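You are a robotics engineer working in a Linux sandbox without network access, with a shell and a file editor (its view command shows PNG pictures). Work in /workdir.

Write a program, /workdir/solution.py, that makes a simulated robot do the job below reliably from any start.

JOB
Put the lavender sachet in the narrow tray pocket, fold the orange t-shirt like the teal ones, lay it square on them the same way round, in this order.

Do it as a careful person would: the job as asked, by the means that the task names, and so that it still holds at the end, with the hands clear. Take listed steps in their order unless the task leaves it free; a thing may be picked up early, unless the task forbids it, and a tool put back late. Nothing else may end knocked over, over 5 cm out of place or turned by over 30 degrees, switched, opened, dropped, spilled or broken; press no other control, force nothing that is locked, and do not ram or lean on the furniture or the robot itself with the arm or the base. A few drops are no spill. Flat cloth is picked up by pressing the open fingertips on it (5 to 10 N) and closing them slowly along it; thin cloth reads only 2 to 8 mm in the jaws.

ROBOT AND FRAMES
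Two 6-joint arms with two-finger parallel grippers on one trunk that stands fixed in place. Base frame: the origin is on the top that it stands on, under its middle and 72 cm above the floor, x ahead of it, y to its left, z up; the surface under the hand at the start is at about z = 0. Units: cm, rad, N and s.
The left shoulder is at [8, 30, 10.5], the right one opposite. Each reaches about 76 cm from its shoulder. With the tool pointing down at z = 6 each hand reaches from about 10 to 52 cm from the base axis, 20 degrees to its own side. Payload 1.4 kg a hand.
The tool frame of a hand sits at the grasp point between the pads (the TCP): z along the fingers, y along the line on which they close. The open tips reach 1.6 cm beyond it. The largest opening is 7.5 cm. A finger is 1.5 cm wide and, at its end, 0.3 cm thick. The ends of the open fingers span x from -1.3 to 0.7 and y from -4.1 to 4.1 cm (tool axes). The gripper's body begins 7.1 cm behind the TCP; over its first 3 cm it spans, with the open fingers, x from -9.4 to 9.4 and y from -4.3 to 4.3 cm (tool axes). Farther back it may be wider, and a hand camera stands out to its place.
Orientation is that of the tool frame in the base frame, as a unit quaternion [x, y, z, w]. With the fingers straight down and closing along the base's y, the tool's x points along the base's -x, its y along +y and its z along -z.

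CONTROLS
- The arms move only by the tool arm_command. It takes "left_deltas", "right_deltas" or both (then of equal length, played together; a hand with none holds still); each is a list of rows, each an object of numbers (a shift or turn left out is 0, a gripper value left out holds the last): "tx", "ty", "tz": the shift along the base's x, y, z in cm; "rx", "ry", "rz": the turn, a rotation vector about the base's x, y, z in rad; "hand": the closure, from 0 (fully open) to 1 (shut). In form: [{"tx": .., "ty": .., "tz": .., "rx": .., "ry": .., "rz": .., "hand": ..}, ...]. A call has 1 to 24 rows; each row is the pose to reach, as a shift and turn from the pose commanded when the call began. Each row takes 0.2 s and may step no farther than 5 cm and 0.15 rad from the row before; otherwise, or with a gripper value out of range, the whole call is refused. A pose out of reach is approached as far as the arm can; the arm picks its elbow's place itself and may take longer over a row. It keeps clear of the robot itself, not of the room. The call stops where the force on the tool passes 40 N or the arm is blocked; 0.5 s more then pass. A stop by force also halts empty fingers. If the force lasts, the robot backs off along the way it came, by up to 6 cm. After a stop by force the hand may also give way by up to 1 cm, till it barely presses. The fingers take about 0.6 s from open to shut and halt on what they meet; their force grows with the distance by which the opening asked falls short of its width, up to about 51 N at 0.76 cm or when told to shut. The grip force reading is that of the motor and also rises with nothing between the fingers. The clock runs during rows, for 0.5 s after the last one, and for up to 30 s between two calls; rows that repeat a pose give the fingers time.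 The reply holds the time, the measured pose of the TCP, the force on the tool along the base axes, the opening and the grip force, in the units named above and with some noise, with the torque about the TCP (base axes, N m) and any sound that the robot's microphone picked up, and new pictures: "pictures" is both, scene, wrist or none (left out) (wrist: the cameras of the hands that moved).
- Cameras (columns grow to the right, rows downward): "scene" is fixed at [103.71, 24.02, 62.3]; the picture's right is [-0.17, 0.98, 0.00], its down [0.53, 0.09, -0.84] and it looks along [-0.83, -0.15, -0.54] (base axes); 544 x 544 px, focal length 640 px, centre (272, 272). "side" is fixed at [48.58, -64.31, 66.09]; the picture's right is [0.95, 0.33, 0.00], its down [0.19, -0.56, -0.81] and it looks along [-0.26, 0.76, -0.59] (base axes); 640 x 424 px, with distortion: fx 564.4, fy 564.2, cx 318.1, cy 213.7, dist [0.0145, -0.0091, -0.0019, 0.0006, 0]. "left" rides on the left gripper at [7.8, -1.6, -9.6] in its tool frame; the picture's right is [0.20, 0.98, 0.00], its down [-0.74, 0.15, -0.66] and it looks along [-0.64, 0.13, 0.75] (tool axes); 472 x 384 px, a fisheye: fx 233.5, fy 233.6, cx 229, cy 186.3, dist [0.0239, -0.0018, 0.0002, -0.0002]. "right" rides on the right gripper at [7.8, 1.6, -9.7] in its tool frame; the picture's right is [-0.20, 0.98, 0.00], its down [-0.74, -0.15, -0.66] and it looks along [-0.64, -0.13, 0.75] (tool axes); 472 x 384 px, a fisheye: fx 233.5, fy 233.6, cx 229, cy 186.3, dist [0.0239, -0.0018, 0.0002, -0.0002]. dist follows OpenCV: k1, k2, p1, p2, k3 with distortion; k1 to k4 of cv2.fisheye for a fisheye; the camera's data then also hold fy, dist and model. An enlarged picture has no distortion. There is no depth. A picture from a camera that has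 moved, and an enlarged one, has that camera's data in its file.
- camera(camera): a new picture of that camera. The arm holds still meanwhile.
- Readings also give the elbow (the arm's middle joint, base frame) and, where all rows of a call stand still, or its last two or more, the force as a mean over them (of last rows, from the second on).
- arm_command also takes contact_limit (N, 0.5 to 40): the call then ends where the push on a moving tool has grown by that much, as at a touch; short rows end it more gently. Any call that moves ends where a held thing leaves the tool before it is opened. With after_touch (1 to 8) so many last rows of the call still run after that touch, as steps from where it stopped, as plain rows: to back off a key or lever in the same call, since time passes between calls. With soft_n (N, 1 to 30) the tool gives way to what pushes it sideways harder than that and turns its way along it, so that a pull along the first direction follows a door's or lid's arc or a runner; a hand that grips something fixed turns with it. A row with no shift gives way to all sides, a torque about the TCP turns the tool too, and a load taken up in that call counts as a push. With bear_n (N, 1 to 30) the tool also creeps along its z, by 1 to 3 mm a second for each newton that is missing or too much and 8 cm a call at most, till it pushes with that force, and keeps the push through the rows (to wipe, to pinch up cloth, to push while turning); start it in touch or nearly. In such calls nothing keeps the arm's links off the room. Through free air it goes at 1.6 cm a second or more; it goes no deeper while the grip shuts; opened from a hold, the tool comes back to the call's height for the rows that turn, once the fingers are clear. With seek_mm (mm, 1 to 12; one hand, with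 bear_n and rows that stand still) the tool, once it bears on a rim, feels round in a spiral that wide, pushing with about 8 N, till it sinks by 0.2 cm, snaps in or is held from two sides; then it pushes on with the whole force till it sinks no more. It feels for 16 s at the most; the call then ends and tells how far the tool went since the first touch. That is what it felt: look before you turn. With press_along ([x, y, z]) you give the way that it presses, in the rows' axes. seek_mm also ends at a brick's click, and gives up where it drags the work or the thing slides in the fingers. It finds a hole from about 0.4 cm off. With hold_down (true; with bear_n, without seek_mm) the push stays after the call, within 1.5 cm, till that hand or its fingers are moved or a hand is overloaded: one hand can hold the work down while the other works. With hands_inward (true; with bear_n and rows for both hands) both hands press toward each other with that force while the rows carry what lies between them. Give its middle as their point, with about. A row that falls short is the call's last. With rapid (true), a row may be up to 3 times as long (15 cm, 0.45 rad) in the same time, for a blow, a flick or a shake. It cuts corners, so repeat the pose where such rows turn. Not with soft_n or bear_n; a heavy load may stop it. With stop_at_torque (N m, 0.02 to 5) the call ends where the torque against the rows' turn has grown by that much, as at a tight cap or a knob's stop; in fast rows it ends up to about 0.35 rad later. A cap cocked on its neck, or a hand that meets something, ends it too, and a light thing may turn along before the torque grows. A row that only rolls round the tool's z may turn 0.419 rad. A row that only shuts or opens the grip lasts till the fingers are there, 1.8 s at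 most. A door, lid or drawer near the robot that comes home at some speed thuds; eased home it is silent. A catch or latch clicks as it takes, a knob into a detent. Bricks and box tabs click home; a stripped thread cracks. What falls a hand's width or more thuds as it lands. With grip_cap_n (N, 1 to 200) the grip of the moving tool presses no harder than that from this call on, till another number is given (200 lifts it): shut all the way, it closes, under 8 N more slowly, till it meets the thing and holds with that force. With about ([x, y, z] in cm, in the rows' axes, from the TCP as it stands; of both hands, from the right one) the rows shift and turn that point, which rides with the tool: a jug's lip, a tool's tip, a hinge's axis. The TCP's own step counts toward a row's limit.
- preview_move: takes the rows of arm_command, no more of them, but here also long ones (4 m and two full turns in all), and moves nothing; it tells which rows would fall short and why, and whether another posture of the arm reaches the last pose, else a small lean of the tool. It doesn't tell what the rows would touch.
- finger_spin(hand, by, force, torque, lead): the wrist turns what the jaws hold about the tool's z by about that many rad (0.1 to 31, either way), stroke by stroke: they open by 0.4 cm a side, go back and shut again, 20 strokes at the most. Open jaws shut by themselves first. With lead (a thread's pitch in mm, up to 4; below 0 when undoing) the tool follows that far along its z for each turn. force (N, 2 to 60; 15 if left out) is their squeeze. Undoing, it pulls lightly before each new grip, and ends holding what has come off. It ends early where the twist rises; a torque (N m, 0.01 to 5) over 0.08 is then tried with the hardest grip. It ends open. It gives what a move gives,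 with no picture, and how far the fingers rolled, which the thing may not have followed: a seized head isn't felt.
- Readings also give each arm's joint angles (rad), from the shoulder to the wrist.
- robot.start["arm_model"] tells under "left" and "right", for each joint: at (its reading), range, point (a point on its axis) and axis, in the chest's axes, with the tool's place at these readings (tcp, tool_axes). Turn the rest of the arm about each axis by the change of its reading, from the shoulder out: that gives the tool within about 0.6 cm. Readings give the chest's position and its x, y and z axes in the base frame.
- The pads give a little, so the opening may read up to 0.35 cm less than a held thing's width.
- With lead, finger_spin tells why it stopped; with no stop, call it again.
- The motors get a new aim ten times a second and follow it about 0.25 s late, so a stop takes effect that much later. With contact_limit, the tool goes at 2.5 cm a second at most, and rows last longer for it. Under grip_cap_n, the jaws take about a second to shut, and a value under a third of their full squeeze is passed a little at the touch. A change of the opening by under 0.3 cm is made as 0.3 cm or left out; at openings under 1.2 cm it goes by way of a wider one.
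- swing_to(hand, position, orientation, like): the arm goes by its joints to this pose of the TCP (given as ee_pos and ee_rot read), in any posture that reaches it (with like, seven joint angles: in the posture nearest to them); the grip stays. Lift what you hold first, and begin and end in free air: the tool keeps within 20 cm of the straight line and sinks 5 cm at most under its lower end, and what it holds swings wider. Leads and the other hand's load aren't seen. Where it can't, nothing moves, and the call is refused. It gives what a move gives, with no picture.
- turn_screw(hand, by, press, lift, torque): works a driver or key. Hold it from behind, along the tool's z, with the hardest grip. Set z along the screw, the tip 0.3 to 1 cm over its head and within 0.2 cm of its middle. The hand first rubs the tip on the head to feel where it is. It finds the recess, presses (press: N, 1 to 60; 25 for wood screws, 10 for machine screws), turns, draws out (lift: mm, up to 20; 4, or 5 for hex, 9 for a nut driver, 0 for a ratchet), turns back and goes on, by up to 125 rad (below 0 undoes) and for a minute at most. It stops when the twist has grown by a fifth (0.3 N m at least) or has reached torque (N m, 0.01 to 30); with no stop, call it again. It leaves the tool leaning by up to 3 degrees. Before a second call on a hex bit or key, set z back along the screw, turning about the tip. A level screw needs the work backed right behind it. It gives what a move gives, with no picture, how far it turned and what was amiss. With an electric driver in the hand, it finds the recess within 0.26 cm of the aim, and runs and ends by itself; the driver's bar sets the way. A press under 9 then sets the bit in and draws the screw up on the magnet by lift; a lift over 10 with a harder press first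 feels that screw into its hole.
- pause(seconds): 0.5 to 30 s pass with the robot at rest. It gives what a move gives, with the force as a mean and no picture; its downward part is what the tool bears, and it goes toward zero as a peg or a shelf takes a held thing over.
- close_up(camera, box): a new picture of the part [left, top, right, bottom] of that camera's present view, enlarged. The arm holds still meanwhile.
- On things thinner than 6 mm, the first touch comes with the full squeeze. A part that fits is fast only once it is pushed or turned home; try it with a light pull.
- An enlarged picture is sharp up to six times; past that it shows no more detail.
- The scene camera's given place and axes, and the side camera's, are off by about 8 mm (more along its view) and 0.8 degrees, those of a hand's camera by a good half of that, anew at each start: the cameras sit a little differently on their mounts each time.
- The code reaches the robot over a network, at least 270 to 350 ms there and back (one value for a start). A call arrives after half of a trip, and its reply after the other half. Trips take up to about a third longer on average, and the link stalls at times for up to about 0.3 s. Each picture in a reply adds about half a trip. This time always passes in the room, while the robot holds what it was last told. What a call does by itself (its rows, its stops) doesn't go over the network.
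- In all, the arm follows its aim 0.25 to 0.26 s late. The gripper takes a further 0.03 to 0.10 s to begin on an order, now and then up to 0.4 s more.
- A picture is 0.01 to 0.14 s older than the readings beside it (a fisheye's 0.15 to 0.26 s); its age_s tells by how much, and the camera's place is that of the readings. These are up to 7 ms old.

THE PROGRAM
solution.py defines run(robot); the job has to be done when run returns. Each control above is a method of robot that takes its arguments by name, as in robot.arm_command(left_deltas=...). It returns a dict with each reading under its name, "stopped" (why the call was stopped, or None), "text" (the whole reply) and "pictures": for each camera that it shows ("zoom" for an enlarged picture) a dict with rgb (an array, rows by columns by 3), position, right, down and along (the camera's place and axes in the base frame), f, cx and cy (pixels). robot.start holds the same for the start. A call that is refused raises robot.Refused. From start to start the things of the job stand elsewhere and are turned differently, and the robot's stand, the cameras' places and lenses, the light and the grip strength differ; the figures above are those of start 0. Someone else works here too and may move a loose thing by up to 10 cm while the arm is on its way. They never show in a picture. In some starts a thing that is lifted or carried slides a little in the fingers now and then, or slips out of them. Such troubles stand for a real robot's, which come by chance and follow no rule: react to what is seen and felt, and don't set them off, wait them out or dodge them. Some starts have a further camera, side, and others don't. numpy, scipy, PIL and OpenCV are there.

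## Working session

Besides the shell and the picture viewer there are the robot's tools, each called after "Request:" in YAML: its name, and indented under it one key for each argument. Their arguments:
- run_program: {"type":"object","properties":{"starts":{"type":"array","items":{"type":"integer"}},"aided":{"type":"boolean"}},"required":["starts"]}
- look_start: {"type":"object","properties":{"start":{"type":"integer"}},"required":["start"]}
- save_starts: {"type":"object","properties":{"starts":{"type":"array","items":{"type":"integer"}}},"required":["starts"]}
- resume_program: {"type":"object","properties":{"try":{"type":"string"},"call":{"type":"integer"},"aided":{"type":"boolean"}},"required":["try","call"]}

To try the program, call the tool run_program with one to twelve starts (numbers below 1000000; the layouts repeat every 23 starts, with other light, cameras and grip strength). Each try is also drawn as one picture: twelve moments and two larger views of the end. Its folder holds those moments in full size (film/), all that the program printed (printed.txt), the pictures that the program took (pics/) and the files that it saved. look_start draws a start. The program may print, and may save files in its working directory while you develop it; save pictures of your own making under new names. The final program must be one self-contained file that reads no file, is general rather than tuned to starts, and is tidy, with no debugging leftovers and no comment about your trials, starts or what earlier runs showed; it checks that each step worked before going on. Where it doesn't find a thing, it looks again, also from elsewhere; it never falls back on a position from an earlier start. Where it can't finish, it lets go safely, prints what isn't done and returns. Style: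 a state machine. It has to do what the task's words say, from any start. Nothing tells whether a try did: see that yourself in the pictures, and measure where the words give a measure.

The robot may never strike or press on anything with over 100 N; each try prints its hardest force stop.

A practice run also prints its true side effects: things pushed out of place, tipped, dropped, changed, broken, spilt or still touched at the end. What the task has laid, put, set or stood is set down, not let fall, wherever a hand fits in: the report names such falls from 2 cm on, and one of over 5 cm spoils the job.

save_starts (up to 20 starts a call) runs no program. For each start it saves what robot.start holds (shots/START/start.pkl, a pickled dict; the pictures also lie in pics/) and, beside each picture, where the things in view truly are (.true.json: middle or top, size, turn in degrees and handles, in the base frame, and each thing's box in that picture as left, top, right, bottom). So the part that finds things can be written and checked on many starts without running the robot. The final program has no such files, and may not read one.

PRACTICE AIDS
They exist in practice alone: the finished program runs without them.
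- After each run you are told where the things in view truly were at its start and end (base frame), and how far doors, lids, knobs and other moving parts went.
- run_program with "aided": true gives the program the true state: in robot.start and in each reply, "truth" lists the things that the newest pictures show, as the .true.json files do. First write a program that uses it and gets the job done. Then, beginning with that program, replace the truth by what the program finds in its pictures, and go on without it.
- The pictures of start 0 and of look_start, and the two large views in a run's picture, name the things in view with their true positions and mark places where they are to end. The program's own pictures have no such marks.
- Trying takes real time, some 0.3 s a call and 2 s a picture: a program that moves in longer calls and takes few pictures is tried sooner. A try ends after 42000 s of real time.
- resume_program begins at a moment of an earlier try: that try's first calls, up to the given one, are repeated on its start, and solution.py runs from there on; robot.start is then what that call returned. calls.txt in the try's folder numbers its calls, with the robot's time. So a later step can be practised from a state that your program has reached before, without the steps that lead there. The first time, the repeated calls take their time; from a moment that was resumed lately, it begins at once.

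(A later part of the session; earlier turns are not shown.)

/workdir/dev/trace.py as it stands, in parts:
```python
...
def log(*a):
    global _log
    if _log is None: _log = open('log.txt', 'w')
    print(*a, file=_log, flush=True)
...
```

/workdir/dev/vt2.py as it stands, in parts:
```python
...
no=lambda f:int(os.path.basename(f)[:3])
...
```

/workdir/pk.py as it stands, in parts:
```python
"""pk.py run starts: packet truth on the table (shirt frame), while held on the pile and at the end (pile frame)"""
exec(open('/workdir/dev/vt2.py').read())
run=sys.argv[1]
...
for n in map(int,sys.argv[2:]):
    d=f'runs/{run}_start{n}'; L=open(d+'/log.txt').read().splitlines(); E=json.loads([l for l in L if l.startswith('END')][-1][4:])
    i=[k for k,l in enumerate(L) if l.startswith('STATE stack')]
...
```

Request:
run_program:
  starts: [7,2,10,15,19,21,6,114,111,147,3,127]
  aided: true

```text
start 7: the program ran to its end; ended at 240 s after 96 calls; force stops 0; side effects: none; picture: runs/023_start7/film.png
truly, at the start (base frame, cm): lavender sachet middle [48.4, 1.8, 1.1], turned 126.0 degrees; narrow tray pocket top [47.5, 20.7, 0.6], turned 89.0 degrees; orange t-shirt middle [31.1, -24.9, 3.2], its own corners (two of the hem, then the upper outer ends) [[38.8, -22.9, 0.1], [31.8, -25.1, 0.1], [24.3, -16.2, 0.1], [38.0, -31.3, 0.1]], the middle of its top edge [22.4, -24.3, 0.5], 20% lying open; folded teal t-shirt middle [31.2, 20.8, 3.7], turned 89.0 degrees; laundry tray middle [34.3, 20.9, 1.2], turned 89.0 degrees; folded teal t-shirt middle [30.9, 21.3, 1.6], turned 88.0 degrees
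truly, at the end (base frame, cm): lavender sachet middle [47.2, 19.2, 1.7], turned 88.0 degrees; narrow tray pocket top [47.5, 20.7, 0.6], turned 89.0 degrees; orange t-shirt middle [33.7, 21.3, 6.3], its own corners (two of the hem, then the upper outer ends) [[28.6, 19.0, 5.4], [25.9, 22.9, 6.3], [31.9, 28.5, 6.9], [33.5, 19.4, 6.2]], the middle of its top edge [23.6, 20.0, 4.9], 25% lying open; folded teal t-shirt middle [31.1, 20.8, 3.7], turned 89.0 degrees; folded teal t-shirt middle [30.9, 21.3, 1.6], turned 88.0 degrees; laundry tray middle [34.3, 20.9, 1.2], turned 89.0 degrees
Done.

start 2: the program ran to its end; ended at 216 s after 90 calls; force stops 0; side effects: none; picture: runs/023_start2/film.png
truly, at the start (base frame, cm): lavender sachet middle [51.3, 0.7, 1.1], turned 85.0 degrees; narrow tray pocket top [47.5, 21.4, 0.6], turned 92.0 degrees; orange t-shirt middle [36.3, -31.3, 3.2], its own corners (two of the hem, then the upper outer ends) [[44.1, -29.8, 0.1], [37.0, -31.5, 0.1], [30.1, -22.1, 0.1], [42.8, -38.2, 0.1]], the middle of its top edge [27.7, -30.1, 0.5], 20% lying open; folded teal t-shirt middle [31.2, 20.6, 3.7], turned 92.0 degrees; laundry tray middle [34.3, 20.9, 1.2], turned 92.0 degrees; folded teal t-shirt middle [30.7, 20.9, 1.6], turned 91.0 degrees
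truly, at the end (base frame, cm): lavender sachet middle [47.2, 21.4, 1.7], turned 91.0 degrees; narrow tray pocket top [47.5, 21.4, 0.6], turned 92.0 degrees; orange t-shirt middle [27.9, -9.0, 1.5], its own corners (two of the hem, then the upper outer ends) [[16.0, -21.2, 1.3], [14.1, -8.7, 1.5], [28.1, -7.1, 0.6], [34.8, -9.6, 3.2]], the middle of its top edge [26.6, -0.2, 2.6], 37% lying open; folded teal t-shirt middle [31.2, 20.6, 3.7], turned 92.0 degrees; folded teal t-shirt middle [30.7, 20.9, 1.6], turned 91.0 degrees; laundry tray middle [34.3, 20.9, 1.2], turned 92.0 degrees
fold_in_half: the cloth has left the fingers
check_fold: the shirt is not folded in half
check_fold: the shirt is not folded in half
check_fold: the shirt is not folded in half
check_fold: the shirt is not folded in half
Not done: fold the t-shirt; lay it on the pile

start 10: the program ran to its end; ended at 242 s after 95 calls; force stops 0; side effects: none; picture: runs/023_start10/film.png
truly, at the start (base frame, cm): lavender sachet middle [53.1, 7.5, 1.1], turned 98.0 degrees; narrow tray pocket top [49.9, 24.5, 0.6], turned 87.0 degrees; orange t-shirt middle [32.9, -22.5, 3.2], its own corners (two of the hem, then the upper outer ends) [[40.8, -21.9, 0.1], [33.6, -22.9, 0.1], [27.7, -12.8, 0.1], [38.6, -30.1, 0.1]], the middle of its top edge [24.5, -20.5, 0.5], 21% lying open; folded teal t-shirt middle [33.5, 25.1, 3.7], turned 88.0 degrees; laundry tray middle [36.6, 25.2, 1.2], turned 87.0 degrees; folded teal t-shirt middle [33.3, 25.7, 1.6], turned 87.0 degrees
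truly, at the end (base frame, cm): lavender sachet middle [49.4, 24.1, 1.7], turned 86.0 degrees; narrow tray pocket top [49.9, 24.5, 0.6], turned 87.0 degrees; orange t-shirt middle [35.2, 24.4, 6.3], its own corners (two of the hem, then the upper outer ends) [[26.7, 21.6, 5.7], [27.0, 25.5, 6.4], [37.2, 28.9, 6.8], [36.4, 20.5, 6.8]], the middle of its top edge [24.8, 24.9, 5.0], 25% lying open; folded teal t-shirt middle [33.5, 25.1, 3.7], turned 88.0 degrees; folded teal t-shirt middle [33.3, 25.7, 1.6], turned 87.0 degrees; laundry tray middle [36.6, 25.2, 1.2], turned 87.0 degrees
Done.

start 15: the program ran to its end; ended at 270 s after 110 calls; force stops 0; side effects: none; picture: runs/023_start15/film.png
truly, at the start (base frame, cm): lavender sachet middle [45.1, 24.4, 1.1], turned 85.0 degrees; narrow tray pocket top [42.0, 44.9, 0.6], turned 89.0 degrees; orange t-shirt middle [35.1, -3.1, 3.2], its own corners (two of the hem, then the upper outer ends) [[42.8, -1.0, 0.1], [35.8, -3.3, 0.1], [28.3, 5.6, 0.1], [42.0, -9.5, 0.1]], the middle of its top edge [26.4, -2.5, 0.5], 21% lying open; laundry tray middle [28.8, 45.1, 1.2], turned 89.0 degrees; folded teal t-shirt middle [25.6, 44.9, 3.7], turned 90.0 degrees; folded teal t-shirt middle [25.4, 45.4, 1.6], turned 89.0 degrees
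truly, at the end (base frame, cm): lavender sachet middle [42.4, 44.3, 1.7], turned -91.0 degrees; narrow tray pocket top [42.0, 44.9, 0.6], turned 89.0 degrees; orange t-shirt middle [27.0, 46.1, 6.4], its own corners (two of the hem, then the upper outer ends) [[17.3, 43.3, 5.8], [20.6, 55.4, 5.3], [28.1, 49.8, 7.2], [28.6, 42.0, 6.1]], the middle of its top edge [15.9, 46.9, 4.9], 27% lying open; folded teal t-shirt middle [25.6, 44.8, 3.7], turned 90.0 degrees; folded teal t-shirt middle [25.4, 45.4, 1.6], turned 89.0 degrees; laundry tray middle [28.8, 45.1, 1.2], turned 89.0 degrees
Done.

start 19: the program ran to its end; ended at 244 s after 97 calls; force stops 0; side effects: none; picture: runs/023_start19/film.png
truly, at the start (base frame, cm): lavender sachet middle [52.1, 20.6, 1.1], turned 96.0 degrees; narrow tray pocket top [47.1, 41.6, 0.6], turned 92.0 degrees; orange t-shirt middle [38.6, -5.7, 3.2], its own corners (two of the hem, then the upper outer ends) [[46.0, -2.8, 0.1], [39.4, -5.8, 0.1], [30.8, 2.1, 0.1], [46.2, -11.3, 0.1]], the middle of its top edge [29.9, -6.2, 0.5], 20% lying open; folded teal t-shirt middle [30.7, 40.7, 3.7], turned 93.0 degrees; laundry tray middle [33.8, 41.1, 1.2], turned 92.0 degrees; folded teal t-shirt middle [30.2, 40.9, 1.6], turned 92.0 degrees
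truly, at the end (base frame, cm): lavender sachet middle [46.7, 41.3, 1.7], turned 93.0 degrees; narrow tray pocket top [47.1, 41.6, 0.6], turned 92.0 degrees; orange t-shirt middle [33.4, 38.9, 6.4], its own corners (two of the hem, then the upper outer ends) [[28.4, 36.7, 4.9], [26.7, 43.4, 5.6], [33.2, 44.1, 6.4], [33.4, 32.6, 5.1]], the middle of its top edge [20.7, 38.0, 4.9], 28% lying open; folded teal t-shirt middle [29.3, 37.9, 3.7], turned 94.0 degrees; folded teal t-shirt middle [30.2, 40.9, 1.6], turned 92.0 degrees; laundry tray middle [33.8, 41.1, 1.2], turned 92.0 degrees
Not done: lay it on the pile

start 21: the program ran to its end; ended at 324 s after 117 calls; force stops 0; side effects: none; picture: runs/023_start21/film.png
truly, at the start (base frame, cm): lavender sachet middle [48.2, -0.9, 1.1], turned 100.0 degrees; narrow tray pocket top [47.3, 19.0, 0.6], turned 90.0 degrees; orange t-shirt middle [29.0, -26.8, 3.2], its own corners (two of the hem, then the upper outer ends) [[36.7, -25.0, 0.1], [29.7, -27.0, 0.1], [22.4, -17.9, 0.1], [35.7, -33.4, 0.1]], the middle of its top edge [20.3, -25.9, 0.5], 21% lying open; folded teal t-shirt middle [30.9, 18.8, 3.7], turned 90.0 degrees; laundry tray middle [34.0, 19.0, 1.2], turned 90.0 degrees; folded teal t-shirt middle [30.6, 19.2, 1.6], turned 89.0 degrees
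truly, at the end (base frame, cm): lavender sachet middle [47.3, 18.1, 1.7], turned 83.0 degrees; narrow tray pocket top [47.2, 19.0, 0.6], turned 90.0 degrees; orange t-shirt middle [25.5, -19.1, 1.3], its own corners (two of the hem, then the upper outer ends) [[16.0, -29.5, 0.2], [22.8, -7.7, 1.2], [27.0, -19.5, 0.8], [20.4, -33.6, 1.3]], the middle of its top edge [15.0, -15.3, 1.3], 33% lying open; folded teal t-shirt middle [30.9, 18.8, 3.7], turned 90.0 degrees; folded teal t-shirt middle [30.6, 19.2, 1.6], turned 89.0 degrees; laundry tray middle [34.0, 19.0, 1.2], turned 90.0 degrees
fold_in_half: the cloth has left the fingers
time limit

start 6: the program ran to its end; ended at 271 s after 106 calls; force stops 0; side effects: none; picture: runs/023_start6/film.png
truly, at the start (base frame, cm): lavender sachet middle [50.8, 12.0, 1.1], turned 87.0 degrees; narrow tray pocket top [46.4, 30.0, 0.6], turned 89.0 degrees; orange t-shirt middle [30.8, -14.8, 3.2], its own corners (two of the hem, then the upper outer ends) [[38.7, -15.8, 0.1], [31.4, -15.2, 0.1], [27.8, -4.2, 0.1], [34.8, -23.3, 0.1]], the middle of its top edge [23.0, -11.0, 0.5], 20% lying open; folded teal t-shirt middle [30.0, 30.0, 3.7], turned 90.0 degrees; laundry tray middle [33.1, 30.2, 1.2], turned 89.0 degrees; folded teal t-shirt middle [29.8, 30.5, 1.6], turned 89.0 degrees
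truly, at the end (base frame, cm): lavender sachet middle [46.0, 29.4, 1.7], turned 88.0 degrees; narrow tray pocket top [46.4, 30.0, 0.6], turned 89.0 degrees; orange t-shirt middle [32.6, 31.0, 6.3], its own corners (two of the hem, then the upper outer ends) [[24.8, 29.2, 5.7], [25.5, 33.0, 5.3], [35.3, 37.6, 5.6], [32.6, 31.4, 5.3]], the middle of its top edge [21.7, 31.0, 4.9], 26% lying open; folded teal t-shirt middle [30.0, 30.0, 3.7], turned 90.0 degrees; folded teal t-shirt middle [29.8, 30.5, 1.6], turned 89.0 degrees; laundry tray middle [33.1, 30.2, 1.2], turned 89.0 degrees
Done.

start 114: the program ran to its end; ended at 218 s after 95 calls; force stops 0; side effects: none; picture: runs/023_start114/film.png
truly, at the start (base frame, cm): lavender sachet middle [50.1, 0.7, 1.1], turned 96.0 degrees; narrow tray pocket top [45.2, 21.8, 0.6], turned 95.0 degrees; orange t-shirt middle [37.5, -30.7, 3.2], its own corners (two of the hem, then the upper outer ends) [[45.4, -30.0, 0.1], [38.2, -31.1, 0.1], [32.2, -21.1, 0.1], [43.3, -38.2, 0.1]], the middle of its top edge [29.1, -28.8, 0.5], 21% lying open; laundry tray middle [32.0, 20.7, 1.2], turned 95.0 degrees; folded teal t-shirt middle [28.9, 20.2, 3.7], turned 95.0 degrees; folded teal t-shirt middle [28.4, 20.2, 1.6], turned 94.0 degrees
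truly, at the end (base frame, cm): lavender sachet middle [44.9, 21.6, 1.7], turned 94.0 degrees; narrow tray pocket top [45.3, 21.8, 0.6], turned 95.0 degrees; orange t-shirt middle [30.7, 21.9, 6.6], its own corners (two of the hem, then the upper outer ends) [[25.0, 15.0, 5.3], [23.6, 31.6, 6.9], [31.5, 26.2, 6.9], [34.5, 19.9, 5.2]], the middle of its top edge [21.4, 20.5, 4.9], 24% lying open; folded teal t-shirt middle [28.9, 20.2, 3.7], turned 95.0 degrees; folded teal t-shirt middle [28.5, 20.2, 1.6], turned 94.0 degrees; laundry tray middle [32.0, 20.7, 1.2], turned 95.0 degrees
Done.

start 111: the program ran to its end; ended at 267 s after 105 calls; force stops 0; side effects: none; picture: runs/023_start111/film.png
truly, at the start (base frame, cm): lavender sachet middle [52.1, 20.6, 1.1], turned 96.0 degrees; narrow tray pocket top [47.1, 41.6, 0.6], turned 92.0 degrees; orange t-shirt middle [38.6, -5.7, 3.2], its own corners (two of the hem, then the upper outer ends) [[46.0, -2.8, 0.1], [39.4, -5.8, 0.1], [30.8, 2.1, 0.1], [46.2, -11.3, 0.1]], the middle of its top edge [29.9, -6.2, 0.5], 20% lying open; folded teal t-shirt middle [30.7, 40.7, 3.7], turned 93.0 degrees; laundry tray middle [33.8, 41.1, 1.2], turned 92.0 degrees; folded teal t-shirt middle [30.2, 40.9, 1.6], turned 92.0 degrees; tap pin middle [38.7, 15.0, -30.8], turned 90.0 degrees
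truly, at the end (base frame, cm): lavender sachet middle [46.8, 40.5, 1.7], turned 92.0 degrees; narrow tray pocket top [47.1, 41.6, 0.6], turned 92.0 degrees; orange t-shirt middle [31.3, 39.5, 6.5], its own corners (two of the hem, then the upper outer ends) [[21.3, 35.2, 5.5], [21.7, 41.6, 5.1], [31.9, 45.9, 5.7], [35.5, 36.8, 6.6]], the middle of its top edge [20.5, 38.6, 5.2], 24% lying open; folded teal t-shirt middle [29.9, 39.2, 3.7], turned 95.0 degrees; folded teal t-shirt middle [30.2, 40.9, 1.6], turned 92.0 degrees; laundry tray middle [33.8, 41.1, 1.2], turned 92.0 degrees
Not done: lay it on the pile

start 147: the program ran to its end; ended at 320 s after 122 calls; force stops 0; side effects: guest tee is still touched; picture: runs/023_start147/film.png
truly, at the start (base frame, cm): lavender sachet middle [50.7, 0.3, 1.1], turned 107.0 degrees; narrow tray pocket top [47.2, 19.0, 0.6], turned 90.0 degrees; orange t-shirt middle [28.9, -26.2, 3.2], its own corners (two of the hem, then the upper outer ends) [[36.6, -27.9, 0.1], [29.4, -26.7, 0.1], [26.8, -15.4, 0.1], [32.1, -35.1, 0.1]], the middle of its top edge [21.4, -21.8, 0.5], 21% lying open; folded teal t-shirt middle [30.9, 18.8, 3.7], turned 90.0 degrees; laundry tray middle [34.0, 19.0, 1.2], turned 90.0 degrees; folded teal t-shirt middle [30.6, 19.2, 1.6], turned 89.0 degrees
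truly, at the end (base frame, cm): lavender sachet middle [47.0, 18.3, 1.7], turned 86.0 degrees; narrow tray pocket top [47.2, 19.0, 0.6], turned 90.0 degrees; orange t-shirt middle [32.5, 18.7, 6.9], its own corners (two of the hem, then the upper outer ends) [[24.5, 15.6, 5.7], [29.5, 24.4, 7.8], [34.1, 23.3, 7.5], [34.0, 13.1, 6.7]], the middle of its top edge [20.7, 18.8, 4.9], 23% lying open; folded teal t-shirt middle [30.9, 18.8, 3.7], turned 90.0 degrees; folded teal t-shirt middle [30.6, 19.2, 1.6], turned 89.0 degrees; laundry tray middle [34.0, 19.0, 1.2], turned 90.0 degrees; green draining board middle [30.5, 7.5, -34.9], turned 90.0 degrees
fold_in_half: the fingers keep closing on nothing
fold_in_half: the fingers keep closing on nothing
fold_in_half: the fingers keep closing on nothing
time limit

start 3: the program ran to its end; ended at 259 s after 96 calls; force stops 0; side effects: none; picture: runs/023_start3/film.png
truly, at the start (base frame, cm): lavender sachet middle [48.7, 11.8, 1.1], turned 84.0 degrees; narrow tray pocket top [46.7, 31.2, 0.6], turned 94.0 degrees; orange t-shirt middle [37.5, -20.8, 3.2], its own corners (two of the hem, then the upper outer ends) [[45.4, -20.7, 0.1], [38.1, -21.2, 0.1], [33.0, -10.7, 0.1], [42.6, -28.8, 0.1]], the middle of its top edge [29.2, -18.2, 0.5], 20% lying open; folded teal t-shirt middle [30.4, 29.9, 3.7], turned 94.0 degrees; laundry tray middle [33.5, 30.3, 1.2], turned 94.0 degrees; folded teal t-shirt middle [29.9, 30.0, 1.6], turned 93.0 degrees
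truly, at the end (base frame, cm): lavender sachet middle [46.5, 31.3, 1.7], turned 92.0 degrees; narrow tray pocket top [46.7, 31.2, 0.6], turned 94.0 degrees; orange t-shirt middle [32.0, 29.9, 6.4], its own corners (two of the hem, then the upper outer ends) [[25.5, 26.6, 6.2], [25.6, 32.8, 5.8], [32.6, 32.0, 6.4], [31.3, 30.2, 5.3]], the middle of its top edge [21.7, 28.8, 4.9], 27% lying open; folded teal t-shirt middle [30.4, 29.8, 3.7], turned 94.0 degrees; folded teal t-shirt middle [29.9, 29.9, 1.6], turned 93.0 degrees; laundry tray middle [33.5, 30.3, 1.2], turned 94.0 degrees
Done.

start 127: the program ran to its end; ended at 236 s after 95 calls; force stops 0; side effects: none; picture: runs/023_start127/film.png
truly, at the start (base frame, cm): lavender sachet middle [52.0, 20.3, 1.1], turned 111.0 degrees; narrow tray pocket top [45.1, 40.8, 0.6], turned 90.0 degrees; orange t-shirt middle [38.5, -10.6, 3.2], its own corners (two of the hem, then the upper outer ends) [[46.1, -12.9, 0.1], [39.0, -11.1, 0.1], [37.3, 0.4, 0.1], [40.9, -19.7, 0.1]], the middle of its top edge [31.4, -5.5, 0.5], 20% lying open; laundry tray middle [31.9, 40.8, 1.2], turned 90.0 degrees; folded teal t-shirt middle [28.7, 40.6, 3.7], turned 90.0 degrees; folded teal t-shirt middle [28.5, 41.0, 1.6], turned 89.0 degrees
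truly, at the end (base frame, cm): lavender sachet middle [45.6, 42.0, 1.7], turned -92.0 degrees; narrow tray pocket top [45.1, 40.8, 0.6], turned 90.0 degrees; orange t-shirt middle [30.8, 41.0, 6.6], its own corners (two of the hem, then the upper outer ends) [[24.9, 33.8, 5.2], [22.3, 45.9, 5.2], [32.2, 46.6, 7.3], [32.3, 37.9, 6.3]], the middle of its top edge [20.2, 41.4, 4.9], 26% lying open; folded teal t-shirt middle [28.7, 40.6, 3.7], turned 90.0 degrees; folded teal t-shirt middle [28.5, 41.0, 1.6], turned 89.0 degrees; laundry tray middle [31.9, 40.8, 1.2], turned 90.0 degrees
Done.
```

```bash
cd /workdir; cat >> dev/vt2.py <<'E'
def shots(d):
    """(call, tag, camera, is_zoom, file, truth or None) for each picture of a run traced with PIC lines"""
    L=open(d+'/log.txt').read().splitlines(); files={}; out=[]
    for i,l in enumerate(L):
        if l.startswith('  PIC'):
            _,call,tag,cam,*names=l.split()
            for nm in names:
                fs=files.setdefault(nm,[f for f in sorted(glob.glob(d+f'/pics/*_{nm}.png')) if no(f)>0])
                t=json.loads(L[i+1][L[i+1].index('{'):]) if i+1<len(L) and L[i+1].startswith('TRUTH') else None
                if fs: out.append((int(call),tag,cam if nm=='zoom' else nm,nm=='zoom',fs.pop(0),t))
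    return out
def stages(d): return [(tag,t,None,f) for _,tag,cam,z,f,t in shots(d) if t]
E
cat > sheet2.py <<'E'
"""sheet2.py out cell run tags starts... : one row per start; tags = comma list of tag[:index] of the traced zooms"""
exec(open('/workdir/dev/vt2.py').read())
out,cell,run,tags=sys.argv[1],int(sys.argv[2]),sys.argv[3],sys.argv[4].split(',')
rows=[]
for n in sys.argv[5:]:
    d=f'runs/{run}_start{n}'; st=stages(d); ims=[]
    for t in tags:
        name,_,i=t.partition(':'); c=np.zeros((int(cell*.85),cell,3),np.uint8); fs=[x[3] for x in st if x[0]==name]
        try:
            f=fs[int(i or 0)]; im=cv2.imread(f); s=min(cell/im.shape[1],c.shape[0]/im.shape[0]); im=cv2.resize(im,None,fx=s,fy=s,interpolation=cv2.INTER_AREA)[:c.shape[0],:cell]; c[:im.shape[0],:im.shape[1]]=im
            for col,w in (((0,0,0),3),((255,255,255),1)): cv2.putText(c,n+':'+os.path.basename(f)[:3],(2,12),0,.45,col,w)
        except IndexError: pass
        ims.append(c)
    rows.append(np.hstack(ims))
k=int(os.environ.get('K',1)); rows+=[rows[0]*0]*(-len(rows)%k)
cv2.imwrite(out,np.vstack([np.hstack(rows[i:i+k]) for i in range(0,len(rows),k)]))
E
for n in 7 2 10 15 19 21 6 114 111 147 3 127; do echo "== $n $(grep -E 'VARIANT|CAMERA' runs/023_start$n/log.txt | tr '\n' ' ') $(grep STATE runs/023_start$n/log.txt | awk '{print $2}' | uniq -c | awk '{printf "%s%s ", $2, ($1>1?"x"$1:"")}' | sed 's/survey stow_sachet check_sachet take_first_sleeve spread_by_sleeves//')"; grep TROUBLE runs/023_start$n/log.txt | uniq -c; done
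K=2 python sheet2.py /tmp/a.png 235 023 check_flat:-1,fold_in_half,check_fold,end 7 2 10 15 19 21 6 114 111 147 3 127
```

```text
== 7 VARIANT mode 0 arc 7.5 hold 7 CAMERA scene   spread_by_hem check_flat fold_sidesx5 fold_in_half check_fold stack check_stack 
== 2 VARIANT mode 1 arc 7.5 hold 11 CAMERA scene   spread_by_hem check_flat fold_sidesx5 fold_in_half check_foldx4 
      1 TROUBLE fold_in_half the cloth has left the fingers
      4 TROUBLE check_fold the shirt is not folded in half
== 10 VARIANT mode 2 arc 7.5 hold 7 CAMERA scene   spread_by_hem check_flat fold_sidesx5 fold_in_half check_fold stack check_stack 
== 15 VARIANT mode 0 arc 10.5 hold 11 CAMERA scene   spread_by_hem check_flat fold_sidesx5 fold_in_half check_fold stack check_stack 
== 19 VARIANT mode 1 arc 10.5 hold 7 CAMERA scene   spread_by_hem check_flat fold_sidesx5 fold_in_half check_fold stack check_stack 
== 21 VARIANT mode 2 arc 10.5 hold 11 CAMERA scene   spread_by_hem check_flat spread_by_hem check_flat spread_by_hem check_flat spread_by_hem check_flat fold_sidesx5 fold_in_half 
      1 TROUBLE fold_in_half the cloth has left the fingers
== 6 VARIANT mode 0 arc 7.5 hold 7 CAMERA scene  survey stow_sachet check_sachet stow_sachet check_sachet take_first_sleeve spread_by_sleeves spread_by_hem check_flat fold_sidesx5 fold_in_half check_fold stack check_stack 
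== 114 VARIANT mode 1 arc 7.5 hold 11 CAMERA side   spread_by_hem check_flat fold_sidesx5 fold_in_half check_fold stack check_stack 
== 111 VARIANT mode 2 arc 7.5 hold 7 CAMERA scene   spread_by_hem check_flat fold_sidesx5 fold_in_half check_fold stack check_stack 
== 147 VARIANT mode 0 arc 10.5 hold 11 CAMERA side   spread_by_hem check_flat fold_sidesx5 fold_in_half check_fold fold_in_half check_fold fold_in_half check_fold fold_in_half check_fold stack 
      3 TROUBLE fold_in_half the fingers keep closing on nothing
== 3 VARIANT mode 1 arc 10.5 hold 7 CAMERA scene   spread_by_hem check_flat fold_sidesx5 fold_in_half check_fold stack check_stack 
== 127 VARIANT mode 2 arc 10.5 hold 11 CAMERA side   spread_by_hem check_flat fold_sidesx5 fold_in_half check_fold stack check_stack 
```

View /tmp/a.png

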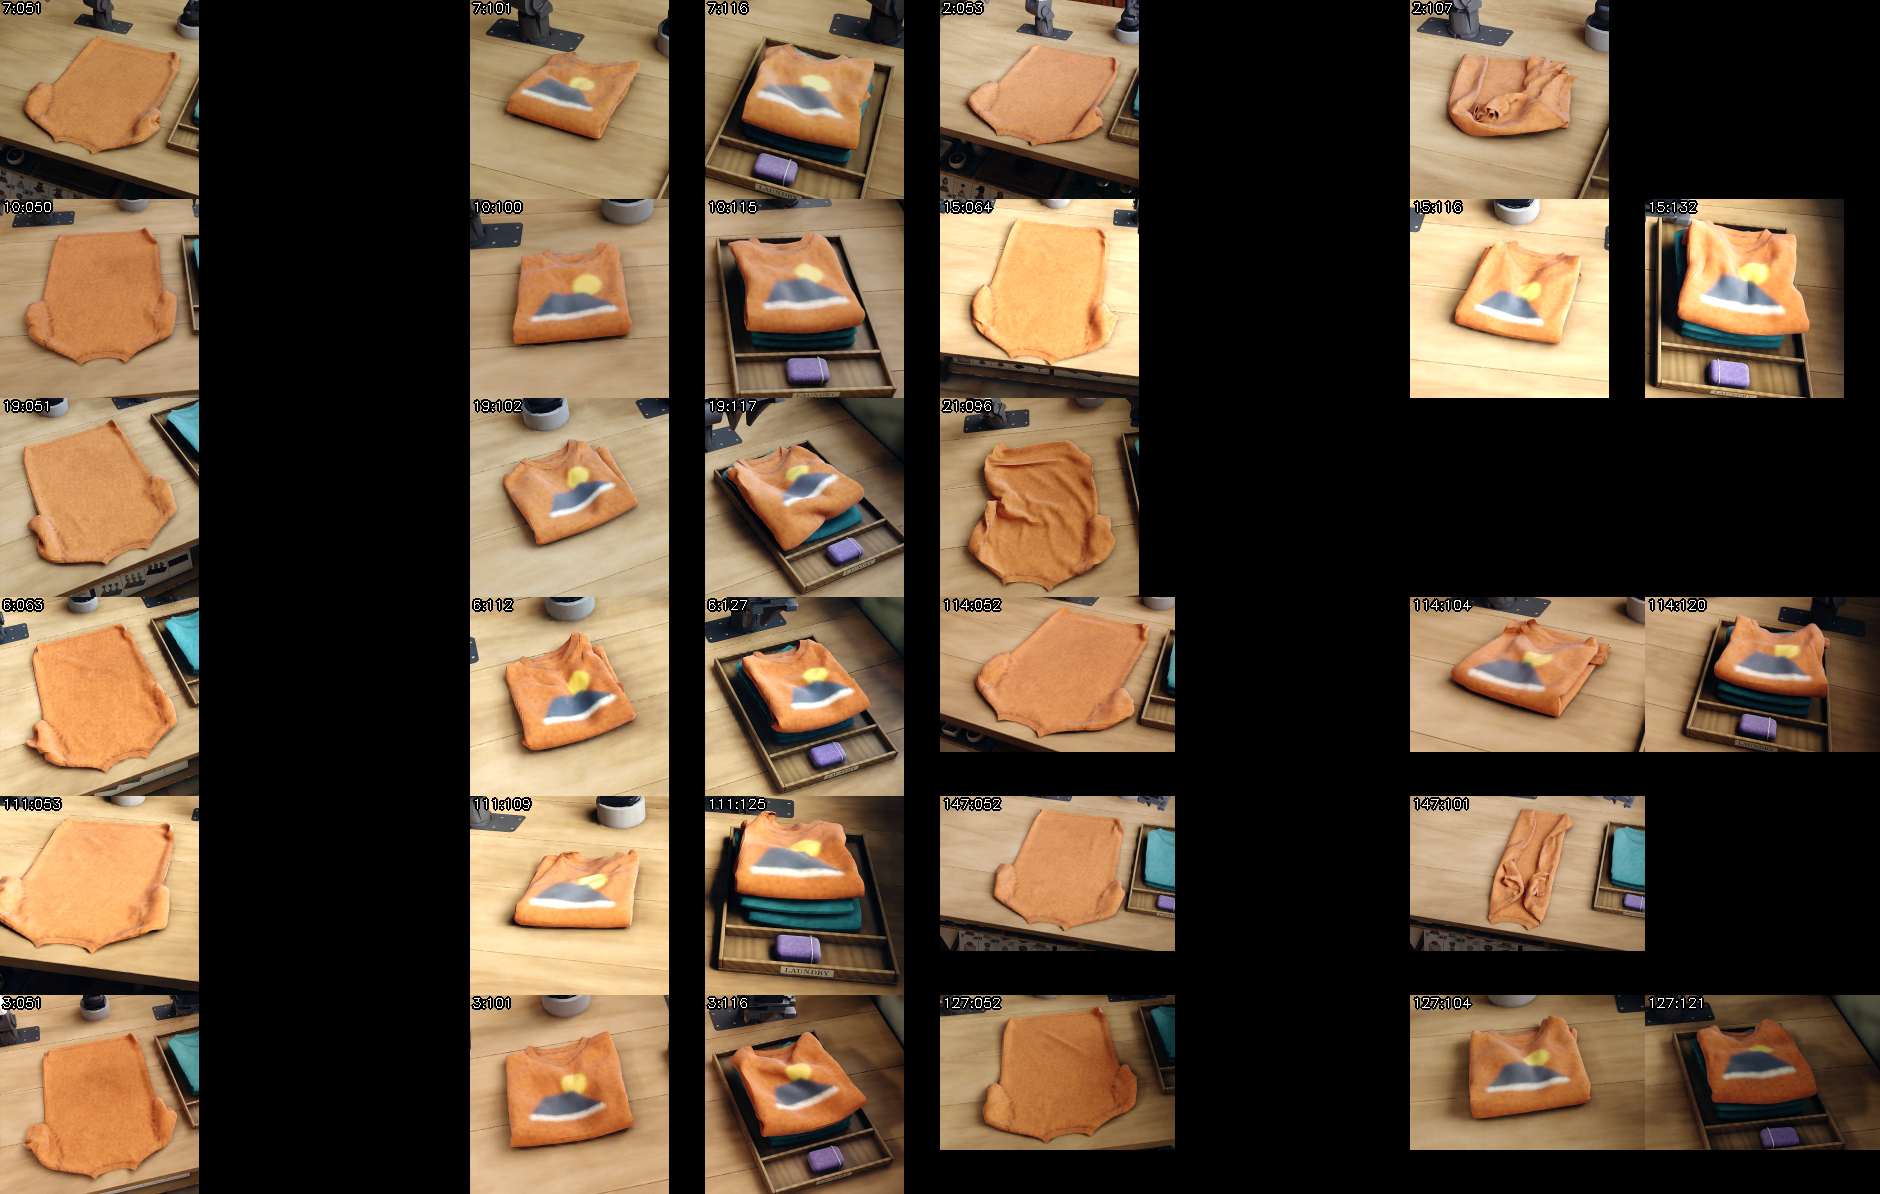

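```bash
cd /workdir; for n in 2 21 147; do echo "=== $n"; awk '/STATE fold_in_half/{f=1} f' runs/023_start$n/log.txt | grep -v -E 'TRUTH|PIC|END|VERDICT' | cut -c1-190 | head -$([ $n = 147 ] && echo 20 || echo 14); done; echo; for n in 7 2 10 15 19 21 6 114 111 147 3 127; do echo "$n $(awk '/STATE fold_in_half/{f=1} f' runs/023_start$n/log.txt | grep -E '^\[.*l cmd\[[0-9.]+, [-0-9.]+, -0.9\]' | head -1 | cut -c1-170)"; done; for n in 10 15 19 6 7 9 22 17 1 13 2; do echo "018 $n $(awk '/STATE fold_in_half/{f=1} f' runs/018_start$n/log.txt | grep -E '^\[.*l cmd\[[0-9.]+, [-0-9.]+, -0.9\]' | head -1 | cut -c1-170)"; done
```

```text
=== 2
STATE fold_in_half frame [15.6, -14.2, 2.1]
  HEM [0.9, 0.5]
  collar [[44.2, 4.1], [42.7, -6.2]]
[183.6 real 10] n13 gap7.8 l cmd[56.3, -6.5, 4.8] at[56.4, -6.6, 5.7] Fz2.2 w3.69 r cmd[56.3, -20.8, 4.8] at[56.2, -21.1, 5.7] Fz1.9 w3.69 right/left
  GRIP left [57.4, -5.0] moved [0.4, 1.2] corner2 scene_err [10.1, 3.8] wrist_err [10.4, 4.9] yaw -67 z [0.28, -0.66, -0.7]
  GRIP right [55.8, -21.2] moved [-1.2, -0.1] corner3 scene_err [12.9, -3.4] wrist_err [11.6, -3.5] yaw 67 z [0.19, 0.44, -0.88]
[188.3 real 74] n13 gap8.4 l cmd[56.7, -5.3, -0.9] at[57.1, -6.3, 1.5] Fz1.3 w0.26 r cmd[55.1, -20.9, -0.9] at[55.4, -20.7, 0.2] Fz2.7 w0.0 
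[190.6 real 65] n7 gap9.0 r cmd[55.1, -20.9, 4.8] at[55.0, -20.8, 3.8] Fz-2.4 w3.82 right
  GRIP right [57.2, -21.6] moved [1.4, -0.4] corner3 scene_err [9.7, -2.9] wrist_err [11.1, -3.3] yaw 67 z [0.19, 0.44, -0.88]
[194.4 real 113] n13 gap9.4 r cmd[56.5, -21.3, -0.9] at[56.7, -20.9, 0.2] Fz5.2 w0.13 
[197.3 real 87] n9 gap8.0 l cmd[38.0, -5.2, 9.1] at[38.1, -5.3, 8.6] Fz1.2 w0.26 r cmd[37.9, -21.3, 9.1] at[38.2, -21.6, 9.1] Fz2.3 w0.0 
[200.2 real 69] n5 gap7.3 l cmd[24.7, -5.2, 7.6] at[24.9, -5.1, 7.5] Fz-0.3 w0.26 r cmd[24.8, -21.3, 7.6] at[25.2, -21.2, 7.8] Fz1.4 w0.0 
[202.2 real 42] n3 gap6.6 l cmd[19.3, -5.2, 3.0] at[19.7, -5.3, 3.9] Fz2.7 w0.26 r cmd[19.3, -21.3, 3.0] at[19.4, -21.1, 3.4] Fz2.7 w0.0 
TROUBLE fold_in_half the cloth has left the fingers
=== 21
STATE fold_in_half frame [16.6, -16.1, -8.5]
  HEM [0.5, -1.6]
[294.6 real 6] n11 gap26.5 r cmd[56.8, -22.1, 7.0] at[56.9, -22.4, 7.8] Fz-0.1 w7.5 right
  collar [[40.0, 4.7], [39.2, -4.1]]
[298.1 real 7] n12 gap7.0 l cmd[53.9, -14.4, 4.8] at[53.9, -14.4, 5.6] Fz2.4 w3.67 r cmd[52.3, -28.5, 4.8] at[52.3, -28.4, 4.6] Fz1.0 w3.76 right/left
  GRIP left [57.1, -15.4] moved [2.5, -1.4] corner2 scene_err [10.6, 6.1] wrist_err [13.1, 4.7] yaw -59 z [0.39, -0.62, -0.68]
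  GRIP right [53.9, -28.4] moved [0.9, 0.5] corner3 scene_err [8.8, 1.1] wrist_err [9.6, 1.6] yaw 61 z [0.23, 0.42, -0.88]
[304.7 real 55] n24 gap3.1 l cmd[56.4, -15.8, -1.0] at[57.4, -16.7, 1.9] Fz1.7 w0.13 r cmd[53.2, -28.0, -1.0] at[53.7, -27.9, 0.4] Fz4.6 w0.09 
[306.4 real 22] n4 gap3.9 l cmd[56.4, -15.8, -0.9] at[57.4, -16.8, 1.9] Fz2.8 w0.13 r cmd[53.2, -28.0, -0.9] at[53.7, -27.9, 0.4] Fz4.4 w0.09 
[309.3 real 33] n9 gap1.8 l cmd[37.3, -13.9, 12.1] at[37.5, -13.9, 11.6] Fz1.4 w0.13 r cmd[35.4, -26.2, 12.1] at[35.9, -26.1, 12.0] Fz3.0 w0.09 
[311.7 real 22] n5 gap2.0 l cmd[23.8, -12.5, 9.7] at[24.0, -12.6, 9.4] Fz2.1 w0.13 r cmd[22.9, -24.9, 9.7] at[23.2, -24.8, 9.7] Fz1.5 w0.07 
[314.0 real 25] n4 gap3.2 l cmd[18.2, -11.9, 3.0] at[18.6, -12.2, 3.9] Fz1.0 w0.13 r cmd[17.7, -24.4, 3.0] at[18.0, -24.2, 3.2] Fz1.9 w0.07 
TROUBLE fold_in_half the cloth has left the fingers
[315.6 real 20] n1 gap3.6 l cmd[18.2, -11.9, 2.0] at[18.6, -12.2, 2.9] Fz2.6 w0.13 r cmd[17.7, -24.4, 2.0] at[18.0, -24.1, 2.2] Fz2.8 w0.07 
=== 147
STATE fold_in_half frame [15.8, -14.2, 0.8]
  HEM [0.5, 0.1]
  collar [[43.3, 3.7], [41.8, -6.5]]
[189.3 real 10] n13 gap7.8 l cmd[55.8, -7.7, 4.8] at[55.5, -7.7, 5.3] Fz-1.9 w3.65 r cmd[55.5, -22.1, 4.8] at[55.8, -22.5, 5.7] Fz2.4 w3.7 right/left
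  GRIP left [55.9, -5.6] moved [-0.6, 1.9] corner2 scene_err [9.3, 1.4] wrist_err [8.7, 3.3] yaw -69 z [0.26, -0.67, -0.7]
  GRIP right [56.6, -22.2] moved [0.4, 0.3] corner3 scene_err [10.7, -3.5] wrist_err [11.1, -3.2] yaw 66 z [0.2, 0.44, -0.88]
[194.4 real 91] n13 gap8.7 l cmd[55.2, -5.9, -0.9] at[55.6, -5.8, 1.0] Fz3.3 w0.0 r cmd[55.9, -21.8, -0.9] at[56.0, -21.9, 0.2] Fz3.3 w0.0 
[196.6 real 47] n7 gap8.9 l cmd[55.2, -5.9, 4.8] at[54.9, -6.0, 4.4] Fz-3.0 w3.82 r cmd[55.9, -21.8, 4.8] at[55.7, -21.6, 4.6] Fz-1.8 w3.77 right/left
  GRIP left [55.7, -5.0] moved [-0.2, 0.6] corner2 scene_err [8.5, 3.4] wrist_err [8.3, 4.0] yaw -69 z [0.26, -0.67, -0.7]
  GRIP right [57.0, -21.8] moved [0.4, 0.4] corner3 scene_err [10.7, -2.9] wrist_err [11.1, -2.5] yaw 66 z [0.2, 0.44, -0.88]
[200.7 real 57] n13 gap8.5 l cmd[55.0, -5.3, -0.9] at[55.4, -4.9, 0.5] Fz4.2 w0.0 r cmd[56.2, -21.5, -0.9] at[56.4, -21.2, 0.5] Fz4.1 w0.0 
[202.9 real 53] n7 gap8.3 l cmd[55.0, -5.3, 4.8] at[55.0, -5.2, 4.0] Fz0.0 w3.82 r cmd[56.2, -21.5, 4.8] at[56.2, -21.5, 4.8] Fz-3.6 w3.81 right/left
  GRIP left [58.3, -6.2] moved [2.6, -1.2] corner2 scene_err [8.1, 4.2] wrist_err [10.7, 3.0] yaw -69 z [0.26, -0.67, -0.7]
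  GRIP right [57.5, -21.7] moved [0.5, 0.1] corner3 scene_err [10.5, -2.4] wrist_err [11.0, -2.3] yaw 66 z [0.2, 0.44, -0.88]
[206.9 real 62] n13 gap7.3 l cmd[57.6, -6.5, -0.9] at[57.7, -6.7, 1.2] Fz7.4 w0.0 r cmd[56.8, -21.4, -0.9] at[56.9, -21.0, 0.4] Fz3.5 w0.0 
TROUBLE fold_in_half the fingers keep closing on nothing
[208.0 real 23] n1 gap8.3 l cmd[57.6, -6.5, 2.0] at[57.4, -6.5, 2.0] Fz-2.7 w0.0 r cmd[56.8, -21.4, 2.0] at[56.7, -21.3, 2.4] Fz-0.7 w0.0 
[211.5 real 17] n7 gap8.3 l cmd[57.6, -6.5, 9.0] at[57.4, -6.6, 7.9] Fz2.0 w2.8 r cmd[56.8, -21.4, 9.0] at[56.8, -21.4, 9.3] Fz-3.7 w2.8 
[214.4 real 6] n10 gap11.5 l cmd[26.0, 11.2, 19.0] at[26.3, 10.8, 18.9] Fz1.8 w2.8 r cmd[26.0, -40.8, 19.0] at[26.3, -40.8, 19.0] Fz1.2 w2.8 
STATE check_fold frame [16.2, -14.0, -1.3]

7 [187.4 real 88] n13 gap7.4 l cmd[55.3, -4.6, -0.9] at[55.7, -5.3, 0.5] Fz-0.2 w0.2 r cmd[55.5, -20.6, -0.9] at[55.5, -19.9, 1.2] Fz7.0 w0.26 
2 [188.3 real 74] n13 gap8.4 l cmd[56.7, -5.3, -0.9] at[57.1, -6.3, 1.5] Fz1.3 w0.26 r cmd[55.1, -20.9, -0.9] at[55.4, -20.7, 0.2] Fz2.7 w0.0 
10 [186.3 real 85] n13 gap6.2 l cmd[54.3, -1.1, -0.9] at[54.9, -1.9, 0.7] Fz4.3 w0.23 r cmd[54.2, -17.0, -0.9] at[54.5, -16.4, 1.0] Fz6.9 w0.26 
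15 [214.5 real 367] n13 gap4.9 l cmd[52.5, 10.4, -0.9] at[52.8, 9.9, 1.0] Fz4.6 w0.23 r cmd[51.7, -5.2, -0.9] at[52.1, -4.6, 0.7] Fz3.9 w0.21 
19 [189.3 real 242] n13 gap7.4 l cmd[55.3, 10.6, -0.9] at[55.7, 10.3, 0.4] Fz1.6 w0.21 r cmd[55.2, -5.2, -0.9] at[56.2, -4.1, 1.9] Fz5.5 w0.18 
21 [306.4 real 22] n4 gap3.9 l cmd[56.4, -15.8, -0.9] at[57.4, -16.8, 1.9] Fz2.8 w0.13 r cmd[53.2, -28.0, -0.9] at[53.7, -27.9, 0.4] Fz4.4 w0.09 
6 [217.2 real 276] n13 gap4.9 l cmd[54.2, 3.4, -0.9] at[54.8, 3.3, 0.2] Fz1.2 w0.19 r cmd[53.8, -12.2, -0.9] at[54.2, -11.6, 0.9] Fz4.1 w0.27 
114 [166.2 real 63] n13 gap8.5 l cmd[55.6, -6.1, -0.9] at[56.2, -7.0, 1.4] Fz2.4 w0.2 r cmd[54.9, -22.0, -0.9] at[55.0, -21.5, 0.5] Fz4.2 w0.23 
111 [203.7 real 452] n13 gap5.4 l cmd[53.7, 12.3, -0.9] at[54.3, 12.1, 0.2] Fz3.4 w0.2 r cmd[56.7, -0.6, -0.9] at[57.3, 0.2, 1.9] Fz4.9 w0.0 
147 [194.4 real 91] n13 gap8.7 l cmd[55.2, -5.9, -0.9] at[55.6, -5.8, 1.0] Fz3.3 w0.0 r cmd[55.9, -21.8, -0.9] at[56.0, -21.9, 0.2] Fz3.3 w0.0 
3 [202.8 real 288] n13 gap5.6 l cmd[54.2, 5.7, -0.9] at[54.5, 4.8, 0.9] Fz4.9 w0.31 r cmd[55.4, -11.2, -0.9] at[55.5, -10.5, 1.3] Fz7.7 w0.27 
127 [183.2 real 166] n13 gap6.2 l cmd[54.0, 12.3, -0.9] at[54.2, 11.6, 0.6] Fz2.8 w0.21 r cmd[54.2, -3.6, -0.9] at[54.7, -2.7, 1.1] Fz3.6 w0.2 
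018 10 [180.9 real 288] n13 gap4.1 l cmd[55.3, -2.7, -0.9] at[55.9, -3.6, 0.9] Fz2.9 w0.3 r cmd[54.5, -15.7, -0.9] at[54.8, -15.6, 1.0] Fz5.9 w0.3 
018 15 [214.9 real 146] n13 gap3.8 l cmd[49.4, 8.5, -0.9] at[49.9, 7.9, 1.2] Fz6.8 w0.37 r cmd[49.1, -5.4, -0.9] at[48.9, -5.2, 0.3] Fz5.2 w0.0 
018 19 
018 6 [178.9 real 197] n13 gap4.2 l cmd[53.3, 4.3, -0.9] at[53.9, 3.8, 0.4] Fz4.2 w0.3 r cmd[53.8, -10.2, -0.9] at[54.4, -9.8, 1.0] Fz6.4 w0.27 
018 7 [195.3 real 266] n13 gap7.4 l cmd[54.2, -6.2, -0.9] at[54.6, -7.1, 0.5] Fz2.6 w0.23 r cmd[54.3, -22.6, -0.9] at[54.4, -22.1, 1.2] Fz5.8 w0.3 
018 9 [187.4 real 76] n13 gap7.2 l cmd[55.8, -8.5, -0.9] at[56.3, -9.2, 0.8] Fz0.2 w0.35 r cmd[55.1, -22.7, -0.9] at[55.4, -22.1, 0.5] Fz5.6 w0.35 
018 22 [177.9 real 62] n13 gap6.2 l cmd[55.8, -8.2, -0.9] at[56.4, -8.7, 1.3] Fz2.2 w0.0 r cmd[54.1, -21.5, -0.9] at[54.5, -21.2, 0.6] Fz4.6 w0.35 
018 17 [192.0 real 248] n13 gap4.7 l cmd[52.9, 11.6, -0.9] at[53.3, 11.3, 0.1] Fz2.3 w0.35 r cmd[54.4, -3.9, -0.9] at[54.9, -3.0, 1.0] Fz3.1 w0.24 
018 1 [170.8 real 89] n13 gap4.2 l cmd[53.3, 10.0, -0.9] at[53.8, 9.9, 0.3] Fz2.2 w0.4 r cmd[54.8, -3.1, -0.9] at[55.4, -2.4, 1.0] Fz2.4 w0.0 
018 13 [215.5 real 127] n13 gap4.4 l cmd[50.9, 11.7, -0.9] at[51.5, 11.2, 0.4] Fz2.7 w0.31 r cmd[51.7, -3.4, -0.9] at[52.1, -2.6, 0.9] Fz2.4 w0.28 
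018 2 [195.8 real 78] n13 gap4.5 l cmd[57.8, -9.8, -0.9] at[58.2, -10.5, 1.6] Fz2.2 w0.18 r cmd[53.6, -21.6, -0.9] at[54.1, -21.5, 0.2] Fz1.4 w0.26 
```

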